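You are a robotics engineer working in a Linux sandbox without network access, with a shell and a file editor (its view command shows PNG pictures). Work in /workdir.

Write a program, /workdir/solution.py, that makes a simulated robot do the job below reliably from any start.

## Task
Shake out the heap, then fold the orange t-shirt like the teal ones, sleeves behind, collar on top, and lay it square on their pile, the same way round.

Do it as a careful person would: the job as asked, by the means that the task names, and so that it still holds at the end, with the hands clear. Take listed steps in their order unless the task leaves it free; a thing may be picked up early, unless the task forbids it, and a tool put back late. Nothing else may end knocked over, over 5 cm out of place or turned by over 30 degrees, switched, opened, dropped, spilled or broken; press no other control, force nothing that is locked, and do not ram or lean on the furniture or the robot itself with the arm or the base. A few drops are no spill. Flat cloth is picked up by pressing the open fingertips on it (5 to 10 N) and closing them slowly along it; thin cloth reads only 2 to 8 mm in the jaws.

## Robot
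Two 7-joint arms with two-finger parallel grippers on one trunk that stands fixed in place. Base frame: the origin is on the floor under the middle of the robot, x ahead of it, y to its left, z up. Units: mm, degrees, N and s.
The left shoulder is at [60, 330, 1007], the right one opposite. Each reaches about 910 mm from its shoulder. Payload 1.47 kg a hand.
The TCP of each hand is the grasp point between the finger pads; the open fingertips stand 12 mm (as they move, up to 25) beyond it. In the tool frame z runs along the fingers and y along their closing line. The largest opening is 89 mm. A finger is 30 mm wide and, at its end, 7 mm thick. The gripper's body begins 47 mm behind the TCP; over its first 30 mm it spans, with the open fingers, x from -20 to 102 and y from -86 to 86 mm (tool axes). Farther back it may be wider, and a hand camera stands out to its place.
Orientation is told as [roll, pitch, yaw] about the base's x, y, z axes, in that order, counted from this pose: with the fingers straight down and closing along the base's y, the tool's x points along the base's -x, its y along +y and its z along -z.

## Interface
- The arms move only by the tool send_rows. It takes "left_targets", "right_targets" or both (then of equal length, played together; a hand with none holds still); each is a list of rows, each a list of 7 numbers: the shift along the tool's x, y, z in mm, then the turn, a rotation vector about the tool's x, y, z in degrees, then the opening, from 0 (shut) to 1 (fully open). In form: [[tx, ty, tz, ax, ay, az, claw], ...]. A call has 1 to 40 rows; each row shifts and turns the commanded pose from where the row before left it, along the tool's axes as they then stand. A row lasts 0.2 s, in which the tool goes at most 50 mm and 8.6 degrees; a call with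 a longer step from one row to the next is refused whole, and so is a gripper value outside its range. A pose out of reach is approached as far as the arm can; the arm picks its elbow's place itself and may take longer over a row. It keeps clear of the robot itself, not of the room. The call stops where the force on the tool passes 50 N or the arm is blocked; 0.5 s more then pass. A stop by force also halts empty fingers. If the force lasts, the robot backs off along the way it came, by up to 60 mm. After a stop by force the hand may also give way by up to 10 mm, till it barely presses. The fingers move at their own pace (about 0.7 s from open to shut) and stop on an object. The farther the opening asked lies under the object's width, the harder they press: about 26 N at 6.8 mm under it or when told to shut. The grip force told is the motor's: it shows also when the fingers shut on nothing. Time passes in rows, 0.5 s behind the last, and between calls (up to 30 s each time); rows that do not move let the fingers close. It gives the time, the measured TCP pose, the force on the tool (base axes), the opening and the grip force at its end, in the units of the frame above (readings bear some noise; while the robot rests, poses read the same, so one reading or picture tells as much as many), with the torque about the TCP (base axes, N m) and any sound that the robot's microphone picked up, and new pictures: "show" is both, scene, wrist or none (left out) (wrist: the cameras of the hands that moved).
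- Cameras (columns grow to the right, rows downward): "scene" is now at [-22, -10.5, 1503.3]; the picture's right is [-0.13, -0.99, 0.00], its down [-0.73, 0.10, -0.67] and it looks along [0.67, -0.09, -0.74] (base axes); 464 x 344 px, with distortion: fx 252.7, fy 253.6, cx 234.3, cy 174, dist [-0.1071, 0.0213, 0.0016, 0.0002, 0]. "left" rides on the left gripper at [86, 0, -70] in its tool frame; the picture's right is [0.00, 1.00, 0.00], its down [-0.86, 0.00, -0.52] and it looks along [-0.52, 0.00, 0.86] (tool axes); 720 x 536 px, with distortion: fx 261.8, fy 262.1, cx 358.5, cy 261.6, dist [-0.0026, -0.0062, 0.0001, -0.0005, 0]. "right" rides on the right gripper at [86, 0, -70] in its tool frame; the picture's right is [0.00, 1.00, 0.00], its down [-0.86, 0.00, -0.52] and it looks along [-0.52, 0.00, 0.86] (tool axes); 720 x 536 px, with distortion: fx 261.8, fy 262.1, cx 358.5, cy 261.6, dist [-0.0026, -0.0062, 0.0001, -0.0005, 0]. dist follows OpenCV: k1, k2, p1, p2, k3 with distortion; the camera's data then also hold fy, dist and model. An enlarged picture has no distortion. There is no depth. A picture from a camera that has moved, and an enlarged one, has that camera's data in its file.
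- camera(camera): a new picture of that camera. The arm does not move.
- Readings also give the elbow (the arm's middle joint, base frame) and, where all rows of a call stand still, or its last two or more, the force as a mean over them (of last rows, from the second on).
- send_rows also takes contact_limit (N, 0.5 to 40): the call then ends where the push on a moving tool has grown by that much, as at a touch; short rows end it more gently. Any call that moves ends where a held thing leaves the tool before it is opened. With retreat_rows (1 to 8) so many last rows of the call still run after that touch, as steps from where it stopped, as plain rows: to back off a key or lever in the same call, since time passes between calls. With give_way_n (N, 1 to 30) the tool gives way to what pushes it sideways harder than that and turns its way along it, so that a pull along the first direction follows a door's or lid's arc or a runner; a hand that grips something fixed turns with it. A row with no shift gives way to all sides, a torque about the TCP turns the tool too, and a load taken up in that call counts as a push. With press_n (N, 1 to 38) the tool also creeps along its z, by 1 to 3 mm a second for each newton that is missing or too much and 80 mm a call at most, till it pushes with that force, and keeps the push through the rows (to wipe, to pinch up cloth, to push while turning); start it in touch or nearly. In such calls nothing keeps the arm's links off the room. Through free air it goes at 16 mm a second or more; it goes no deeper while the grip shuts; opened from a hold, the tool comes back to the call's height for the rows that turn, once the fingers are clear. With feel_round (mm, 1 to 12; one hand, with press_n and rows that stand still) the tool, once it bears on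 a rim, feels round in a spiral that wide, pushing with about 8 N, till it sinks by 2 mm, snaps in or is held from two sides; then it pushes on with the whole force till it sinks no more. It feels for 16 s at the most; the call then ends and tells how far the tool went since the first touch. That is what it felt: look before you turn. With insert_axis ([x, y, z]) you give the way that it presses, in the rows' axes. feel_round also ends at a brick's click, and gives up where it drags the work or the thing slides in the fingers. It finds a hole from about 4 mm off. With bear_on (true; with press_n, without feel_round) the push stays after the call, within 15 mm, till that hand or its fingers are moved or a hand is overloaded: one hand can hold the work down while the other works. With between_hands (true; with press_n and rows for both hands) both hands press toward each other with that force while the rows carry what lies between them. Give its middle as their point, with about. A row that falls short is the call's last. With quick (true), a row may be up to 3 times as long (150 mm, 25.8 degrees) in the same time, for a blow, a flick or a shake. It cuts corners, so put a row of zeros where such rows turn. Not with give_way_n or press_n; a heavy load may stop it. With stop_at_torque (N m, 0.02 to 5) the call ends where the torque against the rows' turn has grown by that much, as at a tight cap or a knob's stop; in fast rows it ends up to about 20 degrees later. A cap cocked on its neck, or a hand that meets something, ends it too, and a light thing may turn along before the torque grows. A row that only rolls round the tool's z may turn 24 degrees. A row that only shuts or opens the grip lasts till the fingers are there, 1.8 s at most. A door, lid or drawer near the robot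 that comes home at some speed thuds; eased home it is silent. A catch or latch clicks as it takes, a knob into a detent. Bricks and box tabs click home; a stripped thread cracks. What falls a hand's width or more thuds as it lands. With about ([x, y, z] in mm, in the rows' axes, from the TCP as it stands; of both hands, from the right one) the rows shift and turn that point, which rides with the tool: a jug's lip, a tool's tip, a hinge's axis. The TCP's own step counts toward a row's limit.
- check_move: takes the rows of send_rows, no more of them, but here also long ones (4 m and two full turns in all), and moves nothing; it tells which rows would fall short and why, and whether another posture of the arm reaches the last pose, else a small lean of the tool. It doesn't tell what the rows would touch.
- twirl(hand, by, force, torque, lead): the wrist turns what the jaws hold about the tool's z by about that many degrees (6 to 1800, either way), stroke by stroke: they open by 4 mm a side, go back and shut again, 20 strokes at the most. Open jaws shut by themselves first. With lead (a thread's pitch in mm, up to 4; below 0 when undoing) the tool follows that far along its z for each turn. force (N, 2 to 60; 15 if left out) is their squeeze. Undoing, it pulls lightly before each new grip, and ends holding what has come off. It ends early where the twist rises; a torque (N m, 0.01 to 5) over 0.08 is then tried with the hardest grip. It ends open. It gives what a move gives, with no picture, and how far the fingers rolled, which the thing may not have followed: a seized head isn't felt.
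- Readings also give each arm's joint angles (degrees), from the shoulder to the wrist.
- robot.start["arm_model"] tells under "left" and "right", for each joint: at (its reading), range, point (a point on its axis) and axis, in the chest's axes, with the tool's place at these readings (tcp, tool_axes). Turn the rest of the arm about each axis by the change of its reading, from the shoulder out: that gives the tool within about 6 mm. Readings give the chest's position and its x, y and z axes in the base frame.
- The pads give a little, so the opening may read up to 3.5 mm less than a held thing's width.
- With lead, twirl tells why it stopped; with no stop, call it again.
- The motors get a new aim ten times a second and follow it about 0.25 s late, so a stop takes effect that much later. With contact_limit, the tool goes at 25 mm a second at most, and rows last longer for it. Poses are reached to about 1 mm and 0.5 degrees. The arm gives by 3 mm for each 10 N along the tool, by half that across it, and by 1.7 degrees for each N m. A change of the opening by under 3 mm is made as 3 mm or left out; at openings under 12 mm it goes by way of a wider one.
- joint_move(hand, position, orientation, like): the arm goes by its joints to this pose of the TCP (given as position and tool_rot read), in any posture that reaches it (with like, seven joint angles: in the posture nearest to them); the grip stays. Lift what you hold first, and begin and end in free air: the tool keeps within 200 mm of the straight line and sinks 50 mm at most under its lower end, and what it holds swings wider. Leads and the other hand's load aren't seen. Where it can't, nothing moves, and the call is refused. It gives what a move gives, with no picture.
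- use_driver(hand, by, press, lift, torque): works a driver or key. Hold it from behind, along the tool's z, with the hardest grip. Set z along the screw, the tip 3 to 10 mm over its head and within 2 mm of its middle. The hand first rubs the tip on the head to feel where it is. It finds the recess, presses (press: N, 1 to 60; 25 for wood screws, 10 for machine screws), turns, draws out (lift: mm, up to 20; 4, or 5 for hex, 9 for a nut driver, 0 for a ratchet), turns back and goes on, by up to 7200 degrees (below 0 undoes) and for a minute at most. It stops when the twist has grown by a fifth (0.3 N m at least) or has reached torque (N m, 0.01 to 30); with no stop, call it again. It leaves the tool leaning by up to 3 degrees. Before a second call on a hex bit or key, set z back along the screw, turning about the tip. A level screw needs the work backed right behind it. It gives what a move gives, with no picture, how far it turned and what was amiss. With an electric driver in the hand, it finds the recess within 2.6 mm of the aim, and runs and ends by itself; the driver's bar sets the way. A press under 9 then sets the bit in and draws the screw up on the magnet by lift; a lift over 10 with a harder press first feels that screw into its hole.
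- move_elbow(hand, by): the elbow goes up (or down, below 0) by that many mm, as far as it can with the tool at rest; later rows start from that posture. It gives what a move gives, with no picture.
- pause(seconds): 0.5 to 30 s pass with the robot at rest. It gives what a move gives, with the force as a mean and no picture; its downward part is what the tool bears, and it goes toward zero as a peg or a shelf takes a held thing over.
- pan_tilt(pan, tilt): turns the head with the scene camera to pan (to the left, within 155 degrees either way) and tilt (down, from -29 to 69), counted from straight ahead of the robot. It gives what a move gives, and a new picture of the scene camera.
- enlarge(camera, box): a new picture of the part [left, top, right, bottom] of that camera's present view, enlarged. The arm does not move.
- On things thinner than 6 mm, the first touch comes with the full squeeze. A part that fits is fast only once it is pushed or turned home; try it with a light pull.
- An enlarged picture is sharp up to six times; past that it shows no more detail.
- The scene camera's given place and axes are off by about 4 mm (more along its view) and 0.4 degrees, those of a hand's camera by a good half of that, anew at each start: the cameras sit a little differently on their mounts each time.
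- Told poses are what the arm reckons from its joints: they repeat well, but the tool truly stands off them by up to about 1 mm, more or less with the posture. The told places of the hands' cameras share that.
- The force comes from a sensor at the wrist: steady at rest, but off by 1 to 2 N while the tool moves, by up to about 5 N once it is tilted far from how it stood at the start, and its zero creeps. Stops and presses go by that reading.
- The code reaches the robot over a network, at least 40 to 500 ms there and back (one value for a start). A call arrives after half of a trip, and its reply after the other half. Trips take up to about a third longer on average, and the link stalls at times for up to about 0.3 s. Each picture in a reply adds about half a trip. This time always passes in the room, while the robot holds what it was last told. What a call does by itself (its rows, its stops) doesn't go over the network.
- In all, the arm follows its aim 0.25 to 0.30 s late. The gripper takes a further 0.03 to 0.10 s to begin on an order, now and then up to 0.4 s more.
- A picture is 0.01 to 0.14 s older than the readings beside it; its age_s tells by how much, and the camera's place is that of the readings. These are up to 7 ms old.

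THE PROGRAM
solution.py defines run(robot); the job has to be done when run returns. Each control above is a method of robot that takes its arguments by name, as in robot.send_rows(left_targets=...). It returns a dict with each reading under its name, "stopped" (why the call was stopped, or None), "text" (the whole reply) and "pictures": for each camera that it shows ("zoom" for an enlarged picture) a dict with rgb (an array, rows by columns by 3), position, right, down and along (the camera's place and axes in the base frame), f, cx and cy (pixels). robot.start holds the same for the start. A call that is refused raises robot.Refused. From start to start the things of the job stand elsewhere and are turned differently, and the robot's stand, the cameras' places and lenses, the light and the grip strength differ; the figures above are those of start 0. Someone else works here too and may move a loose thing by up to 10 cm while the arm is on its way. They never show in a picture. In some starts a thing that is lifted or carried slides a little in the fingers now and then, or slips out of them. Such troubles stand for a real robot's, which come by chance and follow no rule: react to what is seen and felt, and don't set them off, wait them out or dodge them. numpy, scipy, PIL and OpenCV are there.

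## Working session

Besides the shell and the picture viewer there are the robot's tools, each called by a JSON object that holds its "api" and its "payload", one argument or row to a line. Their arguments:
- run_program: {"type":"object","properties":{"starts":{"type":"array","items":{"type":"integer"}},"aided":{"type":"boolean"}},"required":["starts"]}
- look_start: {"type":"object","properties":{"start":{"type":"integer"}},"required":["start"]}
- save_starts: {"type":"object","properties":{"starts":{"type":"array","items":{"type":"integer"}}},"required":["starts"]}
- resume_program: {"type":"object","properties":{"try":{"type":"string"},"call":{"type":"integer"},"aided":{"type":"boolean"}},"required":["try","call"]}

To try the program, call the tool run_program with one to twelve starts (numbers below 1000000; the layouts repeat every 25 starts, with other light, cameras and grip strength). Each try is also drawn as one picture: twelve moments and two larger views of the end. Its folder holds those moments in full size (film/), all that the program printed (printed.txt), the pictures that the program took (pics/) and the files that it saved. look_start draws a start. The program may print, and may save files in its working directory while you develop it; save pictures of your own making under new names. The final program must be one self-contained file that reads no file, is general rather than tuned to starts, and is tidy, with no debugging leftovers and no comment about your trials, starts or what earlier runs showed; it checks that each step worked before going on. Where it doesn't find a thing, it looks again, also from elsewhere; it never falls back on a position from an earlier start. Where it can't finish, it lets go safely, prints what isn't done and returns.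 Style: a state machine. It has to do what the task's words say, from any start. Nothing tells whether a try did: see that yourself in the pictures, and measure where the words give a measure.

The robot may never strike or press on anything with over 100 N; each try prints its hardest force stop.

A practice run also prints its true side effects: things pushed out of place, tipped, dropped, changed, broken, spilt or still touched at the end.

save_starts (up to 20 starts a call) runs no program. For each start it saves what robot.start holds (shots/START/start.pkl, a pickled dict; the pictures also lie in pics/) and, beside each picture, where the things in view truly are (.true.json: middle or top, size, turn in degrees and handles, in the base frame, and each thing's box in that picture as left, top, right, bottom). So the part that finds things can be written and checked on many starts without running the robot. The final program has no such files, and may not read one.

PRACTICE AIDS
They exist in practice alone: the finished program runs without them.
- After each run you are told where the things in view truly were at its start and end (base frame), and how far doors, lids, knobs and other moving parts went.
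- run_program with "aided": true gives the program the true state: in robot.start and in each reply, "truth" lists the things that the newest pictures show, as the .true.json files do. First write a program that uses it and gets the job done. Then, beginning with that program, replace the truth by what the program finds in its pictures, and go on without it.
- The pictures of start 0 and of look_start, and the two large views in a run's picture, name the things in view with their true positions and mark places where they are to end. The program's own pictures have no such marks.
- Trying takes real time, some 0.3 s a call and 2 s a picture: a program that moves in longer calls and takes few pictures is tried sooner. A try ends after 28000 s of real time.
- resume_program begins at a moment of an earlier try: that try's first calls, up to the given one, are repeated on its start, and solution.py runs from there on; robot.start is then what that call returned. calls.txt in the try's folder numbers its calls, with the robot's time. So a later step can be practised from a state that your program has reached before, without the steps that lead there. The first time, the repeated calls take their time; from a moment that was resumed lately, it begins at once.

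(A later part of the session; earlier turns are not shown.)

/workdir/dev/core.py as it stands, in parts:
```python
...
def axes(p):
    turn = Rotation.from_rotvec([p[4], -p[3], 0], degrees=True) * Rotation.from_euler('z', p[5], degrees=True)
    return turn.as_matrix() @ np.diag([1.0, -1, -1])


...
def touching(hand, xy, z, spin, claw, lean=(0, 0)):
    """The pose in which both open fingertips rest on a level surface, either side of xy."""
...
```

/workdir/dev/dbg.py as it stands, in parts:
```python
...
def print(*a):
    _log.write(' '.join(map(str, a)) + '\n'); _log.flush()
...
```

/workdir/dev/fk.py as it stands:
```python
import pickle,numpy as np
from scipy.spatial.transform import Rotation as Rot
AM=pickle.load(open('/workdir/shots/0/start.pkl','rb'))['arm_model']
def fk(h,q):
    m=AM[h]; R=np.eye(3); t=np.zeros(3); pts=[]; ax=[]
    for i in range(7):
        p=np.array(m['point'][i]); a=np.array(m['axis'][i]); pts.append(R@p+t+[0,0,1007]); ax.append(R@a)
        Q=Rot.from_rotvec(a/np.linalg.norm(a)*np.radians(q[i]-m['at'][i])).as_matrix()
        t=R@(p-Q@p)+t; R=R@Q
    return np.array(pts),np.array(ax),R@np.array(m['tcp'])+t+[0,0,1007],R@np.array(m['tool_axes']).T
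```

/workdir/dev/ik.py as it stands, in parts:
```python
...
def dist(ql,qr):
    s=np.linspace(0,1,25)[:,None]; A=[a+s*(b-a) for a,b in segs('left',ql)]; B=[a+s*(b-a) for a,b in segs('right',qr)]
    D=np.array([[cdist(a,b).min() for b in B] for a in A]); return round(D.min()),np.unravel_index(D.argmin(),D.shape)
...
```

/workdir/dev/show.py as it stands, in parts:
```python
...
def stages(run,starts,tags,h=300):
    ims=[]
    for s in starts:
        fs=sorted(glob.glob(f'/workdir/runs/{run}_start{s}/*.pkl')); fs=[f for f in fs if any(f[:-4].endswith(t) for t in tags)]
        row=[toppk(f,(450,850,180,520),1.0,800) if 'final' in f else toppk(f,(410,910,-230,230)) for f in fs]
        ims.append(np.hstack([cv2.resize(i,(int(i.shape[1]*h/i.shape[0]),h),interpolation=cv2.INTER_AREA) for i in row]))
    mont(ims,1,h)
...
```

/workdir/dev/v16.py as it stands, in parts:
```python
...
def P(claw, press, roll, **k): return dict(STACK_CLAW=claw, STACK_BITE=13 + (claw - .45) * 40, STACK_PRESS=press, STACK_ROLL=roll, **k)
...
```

View /tmp/m.png

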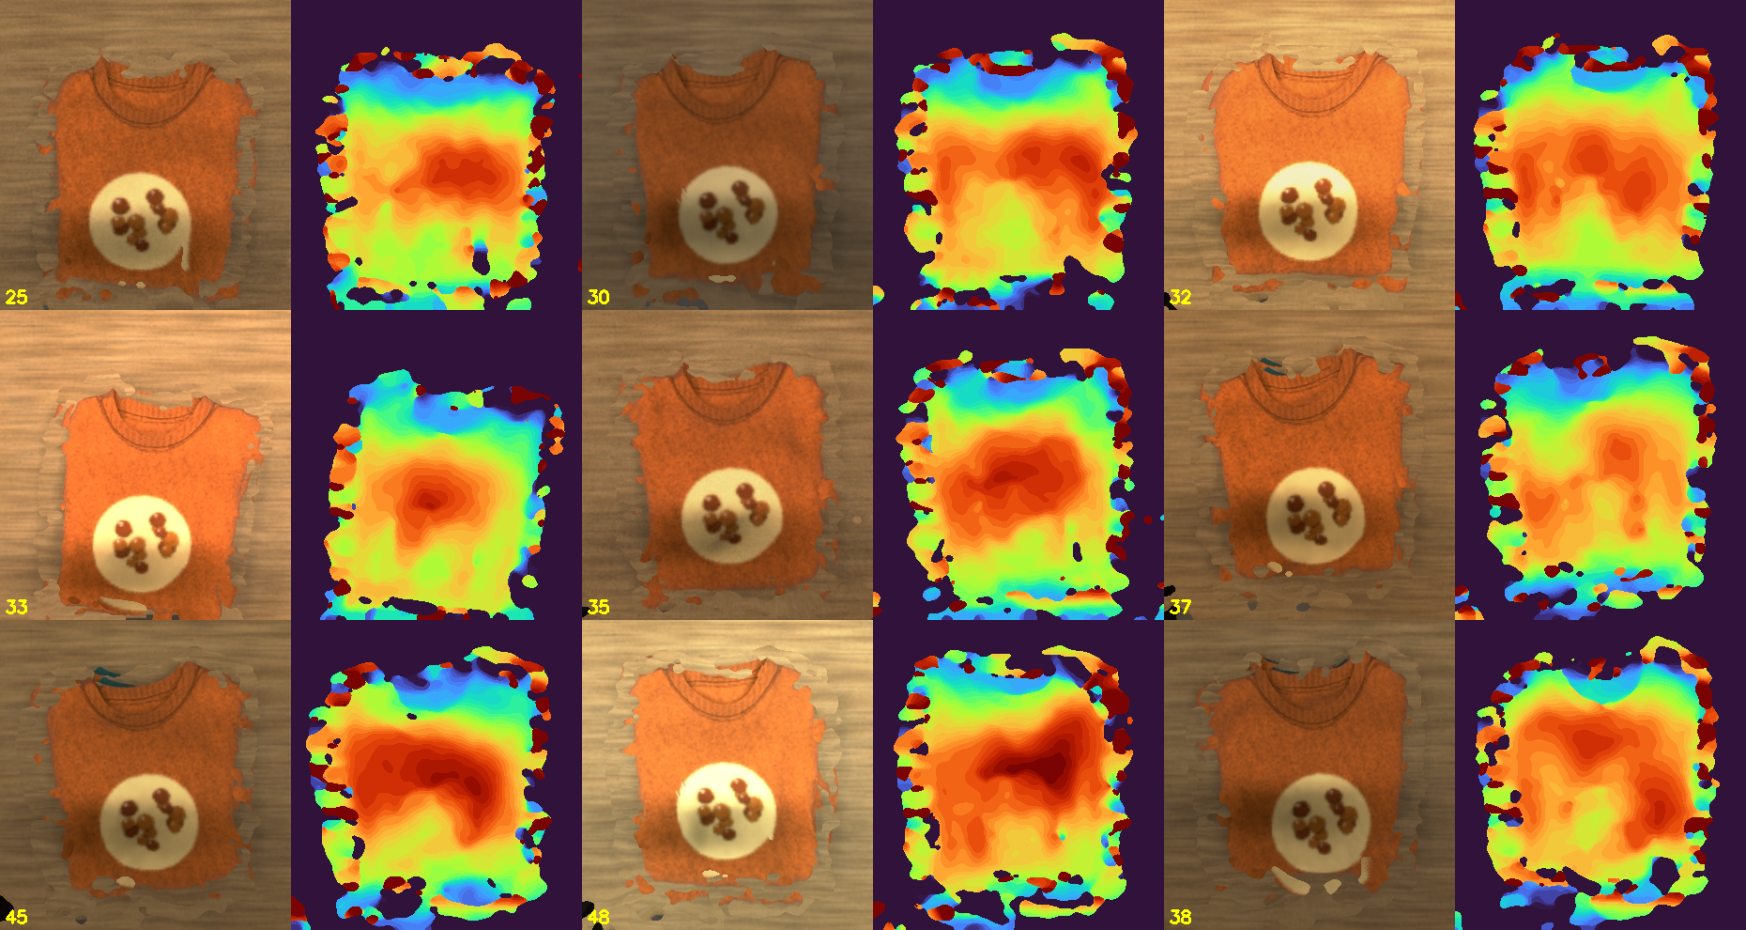

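```bash
cd /workdir; cat > /tmp/b.py <<'E'
import sys,re,glob; sys.path.insert(0,'/workdir/dev')
from ik import *
from fk import AM
np.set_printoptions(precision=0,suppress=True,legacy='1.25')
print(AM['left']['range'],AM['right']['range'])
B=np.array([(x,y,-72) for x in (-20,20) for y in (-72,72)]+[(x,y,-72) for x in (60,102) for y in (-25,25)],float)
for xy,s in (((750,115),87),((781,139),84),((754,134),95),((784,160),99),((773,114),84),((730,158),99),((749,147),90)):
    for sp in (s,s+15,s+30,s-180,s-150):
        p=touching('left',np.array(xy,float),740,sp,.35); P=p[:3]+B@axes(p).T; k=P[:,2].argmin()
        print(xy,sp,'lean',p[3:5],'low',P[k],end=' | ')
    print()
for f in sorted(glob.glob('/workdir/runs/016*/log.txt')):
    L=open(f).read().split('\n')
    for i,l in enumerate(L):
        if re.match(r'#\d+ (tuck|pinch<take<tuck|release<tuck)',l) and ('pinch' not in l or 'tuck t' in L[i+1]):
            q=[np.array(eval(x),float) for x in re.findall(r'q(\[[^]]*\])',l)]
            print(f[-12:-8],l.split()[1][:7],dist(*q),re.findall(r' [lr] (\[[^]]*\])',l),re.findall(r' e(-?\d+)',l),q[0],q[1],'MEET' if 'meet' in L[i+1] else '')
E
python3 /tmp/b.py | cut -c1-330 | head -90
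```

```text
[[-175.0, 175.0], [-116.0, 118.0], [-175.0, 175.0], [-3.0, 181.0], [-175.0, 175.0], [-95.0, 178.0], [-175.0, 175.0]] [[-175.0, 175.0], [-116.0, 118.0], [-175.0, 175.0], [-3.0, 181.0], [-175.0, 175.0], [-95.0, 178.0], [-175.0, 175.0]]
(750, 115) 87 lean [ -2. -39.] low [731. 231. 741.] | (750, 115) 102 lean [  3. -13.] low [704. 212. 791.] | (750, 115) 117 lean [ 4. -8.] low [681. 196. 798.] | (750, 115) -93 lean [ -2. -39.] low [825. 162. 793.] | (750, 115) -63 lean [ 4. -8.] low [804. 168. 810.] | 
(781, 139) 84 lean [ -3. -30.] low [768. 254. 759.] | (781, 139) 99 lean [  6. -36.] low [738. 248. 747.] | (781, 139) 114 lean [  7. -16.] low [715. 226. 782.] | (781, 139) -96 lean [ -3. -30.] low [857. 173. 800.] | (781, 139) -66 lean [  7. -16.] low [835. 195. 807.] | 
(754, 134) 95 lean [  1. -17.] low [720. 238. 783.] | (754, 134) 110 lean [ 3. -9.] low [695. 223. 796.] | (754, 134) 125 lean [ 4. -6.] low [674. 205. 801.] | (754, 134) -85 lean [  1. -17.] low [823. 168. 807.] | (754, 134) -55 lean [ 4. -6.] low [800. 194. 811.] | 
(784, 160) 99 lean [  6. -39.] low [741. 269. 741.] | (784, 160) 114 lean [  7. -16.] low [718. 247. 782.] | (784, 160) 129 lean [  9. -11.] low [699. 225. 789.] | (784, 160) -81 lean [  6. -39.] low [847. 221. 793.] | (784, 160) -51 lean [  9. -11.] low [824. 224. 809.] | 
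(773, 114) 84 lean [ -4. -34.] low [760. 230. 751.] | (773, 114) 99 lean [  5. -30.] low [731. 222. 759.] | (773, 114) 114 lean [  7. -16.] low [707. 201. 783.] | (773, 114) -96 lean [ -4. -34.] low [849. 152. 797.] | (773, 114) -66 lean [  7. -16.] low [827. 169. 807.] | 
(730, 158) 99 lean [0. 0.] low [662. 127. 812.] | (730, 158) 114 lean [0. 0.] low [672. 110. 812.] | (730, 158) 129 lean [0. 0.] low [687.  97. 812.] | (730, 158) -81 lean [0. 0.] low [798. 189. 812.] | (730, 158) -51 lean [0. 0.] low [773. 219. 812.] | 
(749, 147) 90 lean [ -0. -17.] low [724. 253. 783.] | (749, 147) 105 lean [ 2. -8.] low [698. 241. 799.] | (749, 147) 120 lean [ 3. -5.] low [676. 224. 803.] | (749, 147) -90 lean [  0. -17.] low [821. 175. 807.] | (749, 147) -60 lean [ 3. -5.] low [800. 202. 811.] | 
rt25 tuck (161, (1, 0)) ['[478, -77, 753]', '[859, -78, 754]'] ['176', '-222'] [ 55.  29.  -6. 117. -73.  25. 116.] [ 22.  70.  -7.  51. -12.  25.  32.] 
rt25 release (137, (1, 0)) ['[478, -96, 843]', '[858, -99, 840]'] ['210', '-235'] [ 53.  20.   0. 116. -58.  33. 100.] [ 21.  59.  -5.  58. -12.  29.  28.] 
rt25 tuck (145, (0, 1)) ['[865, 85, 753]', '[479, 96, 754]'] ['235', '-165'] [ 19.  71.  -2.  50. -17.  24.  31.] [ 57.  31.  -6. 113. -68.  28. 114.] 
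rt25 release (132, (0, 1)) ['[864, 106, 840]', '[479, 115, 843]'] ['248', '-197'] [ 17.  59.   0.  57. -16.  29.  27.] [ 55.  22.  -1. 112. -56.  36. 100.] 
rt30 tuck (162, (1, 0)) ['[473, -71, 753]', '[850, -69, 753]'] ['178', '-220'] [ 56.  28.  -7. 119. -73.  25. 117.] [ 23.  70.  -6.  50. -11.  28.  31.] 
rt30 release (143, (2, 0)) ['[473, -90, 842]', '[850, -90, 839]'] ['214', '-233'] [ 55.  18.  -2. 118. -59.  32. 101.] [ 21.  59.  -4.  56. -10.  33.  27.] 
rt30 tuck (155, (0, 1)) ['[844, 90, 750]', '[473, 96, 753]'] ['235', '-167'] [ 19.  69.  -1.  51. -13.  32.  27.] [ 57.  31.  -5. 114. -69.  28. 115.] 
rt30 release (138, (0, 1)) ['[843, 111, 837]', '[473, 115, 841]'] ['248', '-198'] [ 17.  58.   0.  56. -12.  37.  24.] [ 55.  22.   0. 113. -56.  36. 100.] 
rt32 tuck (151, (1, 0)) ['[477, -90, 753]', '[855, -82, 752]'] ['168', '-225'] [ 57.  31.  -6. 115. -70.  27. 115.] [ 22.  70.  -6.  52. -10.  25.  29.] 
rt32 release (130, (1, 0)) ['[478, -109, 842]', '[855, -102, 841]'] ['200', '-238'] [ 55.  22.  -1. 113. -57.  35. 100.] [ 20.  58.  -5.  59. -10.  30.  25.] 
rt32 tuck (162, (0, 1)) ['[848, 79, 752]', '[477, 83, 753]'] ['230', '-173'] [ 20.  69.  -2.  52. -16.  28.  32.] [ 56.  30.  -6. 116. -71.  26. 116.] 
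rt32 release (142, (0, 2)) ['[848, 100, 840]', '[476, 102, 842]'] ['244', '-206'] [ 18.  58.   0.  58. -15.  33.  28.] [ 54.  20.  -1. 115. -58.  34. 100.] 
rt33 tuck (166, (1, 0)) ['[474, -84, 754]', '[847, -81, 753]'] ['171', '-226'] [ 58.  30.  -7. 117. -71.  26. 116.] [ 21.  69.  -5.  52. -11.  29.  29.] 
rt33 release (134, (1, 0)) ['[474, -103, 842]', '[847, -101, 840]'] ['205', '-238'] [ 56.  20.  -2. 115. -57.  34. 100.] [ 20.  58.  -3.  57. -10.  35.  25.] 
rt33 tuck (162, (0, 1)) ['[840, 83, 751]', '[474, 87, 754]'] ['232', '-170'] [ 20.  68.  -1.  52. -13.  32.  29.] [ 57.  30.  -7. 116. -70.  27. 115.] 
rt33 release (139, (0, 1)) ['[840, 103, 840]', '[475, 106, 843]'] ['245', '-203'] [ 18.  57.   0.  57. -12.  37.  25.] [ 55.  21.  -1. 114. -57.  35. 100.] 
rt35 tuck (177, (1, 0)) ['[475, -80, 753]', '[848, -95, 752]'] ['170', '-230'] [ 60.  29. -11. 118. -73.  22. 116.] [ 20.  69.  -5.  50. -10.  32.  30.] 
rt35 release (154, (2, 0)) ['[473, -100, 843]', '[847, -116, 839]'] ['209', '-242'] [ 58.  19.  -5. 118. -58.  30.  98.] [19. 58. -3. 56. -9. 37. 26.] 
rt35 tuck (159, (0, 1)) ['[851, 71, 751]', '[475, 84, 752]'] ['228', '-169'] [ 20.  70.  -2.  51. -16.  27.  31.] [ 57.  30.  -7. 116. -70.  27. 116.] 
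rt35 release (140, (0, 1)) ['[852, 92, 839]', '[475, 103, 842]'] ['242', '-203'] [ 18.  59.   0.  57. -15.  32.  27.] [ 55.  21.  -1. 115. -57.  35. 101.] 
rt37 tuck (145, (1, 0)) ['[481, -75, 752]', '[862, -60, 754]'] ['174', '-217'] [ 55.  30.  -5. 116. -72.  27. 117.] [ 24.  71.  -8.  52. -14.  19.  33.] 
rt37 release (128, (2, 0)) ['[482, -95, 840]', '[863, -82, 840]'] ['207', '-231'] [ 53.  20.   0. 115. -58.  35. 101.] [ 22.  59.  -6.  59. -13.  24.  29.] 
rt37 tuck (166, (0, 1)) ['[856, 101, 749]', '[477, 95, 754]'] ['239', '-165'] [ 18.  69.  -1.  52. -16.  28.  31.] [ 59.  31.  -8. 115. -69.  25. 113.] 
rt37 release (146, (0, 2)) ['[855, 122, 836]', '[477, 115, 843]'] ['252', '-199'] [ 16.  58.   0.  58. -15.  33.  27.] [ 57.  21.  -3. 114. -56.  33.  98.] 
rt38 tuck (191, (2, 0)) ['[482, -5, 796]', '[884, -3, 803]'] ['228', '-225'] [ 54.  16. -11. 130. -77.  21. 113.] [  19.   76.    8.   43. -124.   21.  130.] MEET
rt38 tuck (196, (2, 0)) ['[486, -70, 757]', '[880, -70, 760]'] ['178', '-269'] [ 56.  29.  -8. 118. -73.  23. 115.] [  7.  77.  28.  45. -77.  28.  65.] 
rt38 release (188, (2, 0)) ['[486, -89, 847]', '[880, -90, 849]'] ['214', '-292'] [ 54.  19.  -3. 117. -58.  31.  98.] [  2.  65.  30.  55. -72.  31.  60.] 
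rt38 tuck (159, (2, 0)) ['[484, 15, 833]', '[902, -3, 822]'] ['258', '-177'] [ 55.   9. -15. 134. -71.  20. 104.] [ 42. 105. -96.  42.   0.  -5. 111.] MEET
rt38 tuck (159, (2, 0)) ['[484, 12, 831]', '[903, -19, 812]'] ['255', '-179'] [ 55.   9. -15. 133. -72.  20. 105.] [ 42. 106. -98.  44.   1.  -7. 112.] MEET
rt38 tuck (173, (2, 0)) ['[484, 11, 831]', '[904, -34, 807]'] ['255', '-176'] [ 55.  10. -15. 133. -71.  21. 105.] [ 41.  96. -76.  46. -11.  -9. 100.] MEET
rt38 tuck (172, (2, 0)) ['[483, 2, 825]', '[903, -50, 800]'] ['247', '-186'] [ 56.  11. -14. 132. -72.  21. 106.] [ 37.  86. -54.  47. -24.  -6.  89.] MEET
rt38 tuck (149, (2, 0)) ['[485, -88, 758]', '[897, -101, 756]'] ['168', '-235'] [ 59.  30. -10. 115. -69.  23. 112.] [ 21.  76. -12.  48. -31.   9.  53.] 
rt38 release (136, (2, 0)) ['[485, -109, 848]', '[896, -121, 847]'] ['202', '-245'] [ 57.  21.  -4. 114. -55.  32.  96.] [ 19.  62.  -8.  60. -31.  11.  48.] 
rt38 tuck (169, (0, 2)) ['[889, 62, 755]', '[497, 82, 754]'] ['290', '-162'] [   0.   87.   54.   43. -111.   32.   69.] [ 60.  32. -11. 113. -65.  25. 112.] 
rt38 release (181, (0, 2)) ['[889, 82, 841]', '[499, 102, 843]'] ['327', '-194'] [  -8.   76.   57.   55. -107.   36.   66.] [ 57.  23.  -6. 112. -54.  34.  98.] 
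rt39 tuck (179, (2, 0)) ['[498, 18, 844]', '[899, -7, 835]'] ['260', '-215'] [ 56.   9. -18. 133. -68.  19.  98.] [  22.   76.    3.   42. -141.   28.  151.] MEET
rt39 tuck (188, (2, 0)) ['[499, -96, 758]', '[891, -110, 757]'] ['160', '-281'] [ 61.  32. -13. 113. -66.  21. 108.] [  4.  78.  26.  44. -73.  27.  61.] 
rt39 release (170, (2, 0)) ['[499, -116, 849]', '[891, -129, 845]'] ['195', '-306'] [ 58.  23.  -7. 111. -53.  30.  93.] [  0.  66.  31.  54. -71.  31.  57.] 
rt39 tuck (159, (0, 2)) ['[886, -67, 859]', '[499, -40, 859]'] ['202', '-274'] [  20.   85.   27.   28. -144.   27.  126.] [ 57.   5. -19. 134. -63.  24.  98.] 
rt40 tuck (170, (2, 0)) ['[474, 35, 852]', '[881, 42, 858]'] ['283', '-167'] [ 53.   3. -13. 138. -69.  23. 101.] [ 41.  83. -59.  39. -60.   0. 130.] MEET
rt40 tuck (170, (2, 0)) ['[481, -82, 758]', '[874, -81, 758]'] ['173', '-246'] [ 57.  29.  -8. 116. -71.  25. 114.] [ 15.  73.   5.  48. -38.  23.  46.] 
rt40 release (160, (2, 0)) ['[480, -102, 847]', '[875, -101, 848]'] ['207', '-262'] [ 55.  20.  -2. 115. -57.  33.  99.] [ 12.  60.   8.  56. -36.  27.  41.] 
rt40 tuck (154, (0, 1)) ['[877, 87, 753]', '[497, 98, 753]'] ['256', '-154'] [ 13.  74.   9.  48. -41.  22.  44.] [ 60.  34. -11. 111. -63.  25. 110.] 
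rt40 release (146, (0, 2)) ['[878, 108, 840]', '[498, 117, 842]'] ['273', '-186'] [  9.  62.  12.  56. -39.  26.  39.] [ 58.  25.  -6. 109. -53.  34.  96.] 
rt45 tuck (161, (1, 0)) ['[481, -72, 753]', '[872, -77, 754]'] ['176', '-220'] [ 56.  29.  -8. 118. -74.  24. 116.] [ 23.  73. -10.  50. -15.  18.  38.] 
rt45 release (145, (2, 0)) ['[481, -92, 843]', '[872, -98, 840]'] ['212', '-232'] [ 54.  19.  -2. 117. -59.  32.  99.] [ 21.  60.  -8.  59. -15.  22.  33.] 
rt45 tuck (163, (0, 1)) ['[877, 75, 754]', '[487, 97, 754]'] ['259', '-156'] [ 11.  74.  12.  48. -51.  20.  49.] [ 61.  33. -10. 112. -64.  27. 112.] 
rt45 release (152, (0, 2)) ['[879, 96, 841]', '[488, 117, 841]'] ['278', '-187'] [  7.  62.  16.  57. -47.  24.  44.] [ 59.  24.  -5. 110. -53.  36.  99.] 
rt47 tuck (166, (1, 0)) ['[477, -78, 754]', '[876, -92, 754]'] ['174', '-225'] [ 58.  29.  -9. 118. -73.  23. 116.] [ 22.  72. -10.  50. -15.  19.  38.] 
rt47 release (144, (2, 0)) ['[477, -97, 843]', '[874, -114, 841]'] ['211', '-236'] [ 55.  19.  -3. 117. -59.  31.  99.] [ 21.  60.  -8.  59. -15.  23.  33.] 
rt47 tuck (151, (0, 1)) ['[879, 61, 756]', '[489, 90, 754]'] ['247', '-161'] [ 15.  75.   6.  46. -45.  17.  49.] [ 59.  32.  -8. 113. -65.  28. 114.] 
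rt47 release (144, (0, 2)) ['[880, 83, 842]', '[489, 109, 842]'] ['264', '-192'] [ 11.  62.  10.  56. -43.  21.  44.] [ 57.  23.  -4. 111. -54.  36. 100.] 
rt48 tuck (176, (1, 0)) ['[477, -87, 751]', '[858, -113, 751]'] ['172', '-234'] [ 57.  30.  -8. 117. -75.  22. 115.] [ 20.  70.  -6.  50. -10.  30.  31.] 
rt48 release (155, (2, 0)) ['[474, -107, 841]', '[856, -133, 839]'] ['208', '-245'] [ 54.  20.  -1. 116. -59.  30.  98.] [ 18.  58.  -5.  57. -10.  34.  28.] 
rt48 tuck (150, (0, 2)) ['[880, 46, 755]', '[495, 92, 752]'] ['266', '-153'] [  8.  79.  25.  43. -79.  19.  63.] [ 60.  34. -10. 110. -60.  29. 112.] 
rt48 release (145, (0, 2)) ['[883, 65, 842]', '[497, 112, 842]'] ['290', '-183'] [  3.  67.  28.  55. -74.  22.  57.] [ 59.  25.  -5. 108. -51.  38. 100.] 
```

```bash
cd /workdir; cat > /tmp/c.py <<'E'
import re,glob,sys,numpy as np
for f in sorted(glob.glob('/workdir/runs/01[56]*/log.txt')):
    L=open(f).read().split('\n'); out=[]
    for i,l in enumerate(L):
        if 'find_front Frame' in l and 'strip' in L[i+1]:
            n=[float(x) for x in re.findall(r'-?\d+\.\d*',l)]
            T=[x for x in L[i-3:i] if x.startswith('     T')]
            t=eval(re.findall(r'\[\[.*\]\]',T[-1])[0]) if T else None
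            out.append('(%d %d %+.1f° hem %d %d)'%(n[0],n[1],np.degrees(np.arctan2(n[3],n[2])),t[0][0],t[1][0]) if t else '')
    print(f[-19:-8],*out)
E
python3 /tmp/c.py
```

```text
015_start25 (720 -8 -0.6° hem 456 480) (728 9 +2.9° hem 461 482)
015_start27 (717 -25 +0.6° hem 455 478) (723 11 +2.9° hem 462 487) (735 -15 +0.6° hem 471 490)
015_start30 (712 -10 -2.9° hem 451 457) (715 10 -1.1° hem 452 460)
015_start32 (708 -29 -0.6° hem 445 447) (715 5 +2.3° hem 446 452) (719 -22 -0.0° hem 451 458)
015_start33 (707 -18 -2.9° hem 451 451) (710 5 -1.7° hem 443 455)
015_start35 (715 0 -1.7° hem 454 463) (721 18 +0.0° hem 458 467)
015_start37 (709 -1 -2.3° hem 448 447) (714 19 -1.7° hem 447 452)
015_start38 (723 1 -1.1° hem 461 465) (732 25 +0.6° hem 464 471)
015_start39 (731 -15 -2.3° hem 459 491) (740 6 +1.7° hem 458 496) (749 -6 +1.1° hem 470 501)
015_start40 (726 -22 +0.6° hem 455 470) (727 15 +2.9° hem 459 471)
015_start45 (701 1 +0.6° hem 431 451) (708 32 +2.3° hem 439 457)
015_start47 (711 5 +1.1° hem 439 459) (715 30 +2.9° hem 443 461)
016_start25 (701 13 -0.6° hem 448 452) (711 -9 -1.1° hem 451 458) (718 16 +0.0° hem 452 464)
016_start30 (688 20 -0.0° hem 429 441) (696 -4 -0.6° hem 432 446) (699 23 +0.6° hem 433 449)
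016_start32 (693 5 +1.1° hem 428 437) (700 -17 -0.0° hem 431 444) (705 5 +1.1° hem 436 449)
016_start33 (691 8 +0.0° hem 431 441) (698 -11 -0.6° hem 432 449) (702 12 +0.6° hem 438 452)
016_start35 (702 1 -2.3° hem 444 463) (707 -20 -1.1° hem 442 457) (711 3 -1.1° hem 450 458)
016_start37 (698 22 +1.7° hem 431 448) (706 2 +1.1° hem 431 448) (707 23 +0.6° hem 440 452)
016_start38 (713 23 -0.6° hem 452 459) (720 0 -1.7° hem 454 473) (728 -27 -2.9° hem 463 481) (738 -2 -1.7° hem 468 486)
016_start39 (733 -10 -2.3° hem 460 469) (743 -31 -3.4° hem 472 497)
016_start40 (716 9 -0.6° hem 448 458) (730 -6 -1.1° hem 463 482) (737 15 -0.6° hem 469 486)
016_start45 (716 13 -1.1° hem 453 458) (725 -10 -2.9° hem 460 468) (732 20 -1.7° hem 462 474)
016_start47 (718 4 -2.3° hem 455 458) (724 -23 -4.0° hem 458 466) (733 1 -2.3° hem 461 476)
016_start48 (711 -12 -4.0° hem 461 455) (723 -32 -6.9° hem 474 469) (733 -13 -4.0° hem 473 473)
```

```bash
cd /workdir; python3 -c "
import sys; sys.path.insert(0,'dev')
from show import *
stages('016',[39],['spread','tuck','recover','shake_out','survey'],h=300)
import cv2
im=cv2.imread('/tmp/m.png'); w=im.shape[1]; n=w//276; print(w,n)
k=(n+1)//2*276; a=im[:,:k]; b=im[:,k:]; b=np.pad(b,((0,0),(0,k-b.shape[1]),(0,0))); cv2.imwrite('/tmp/m.png',np.vstack([a,b]))
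"
```

```text
3312 12
```

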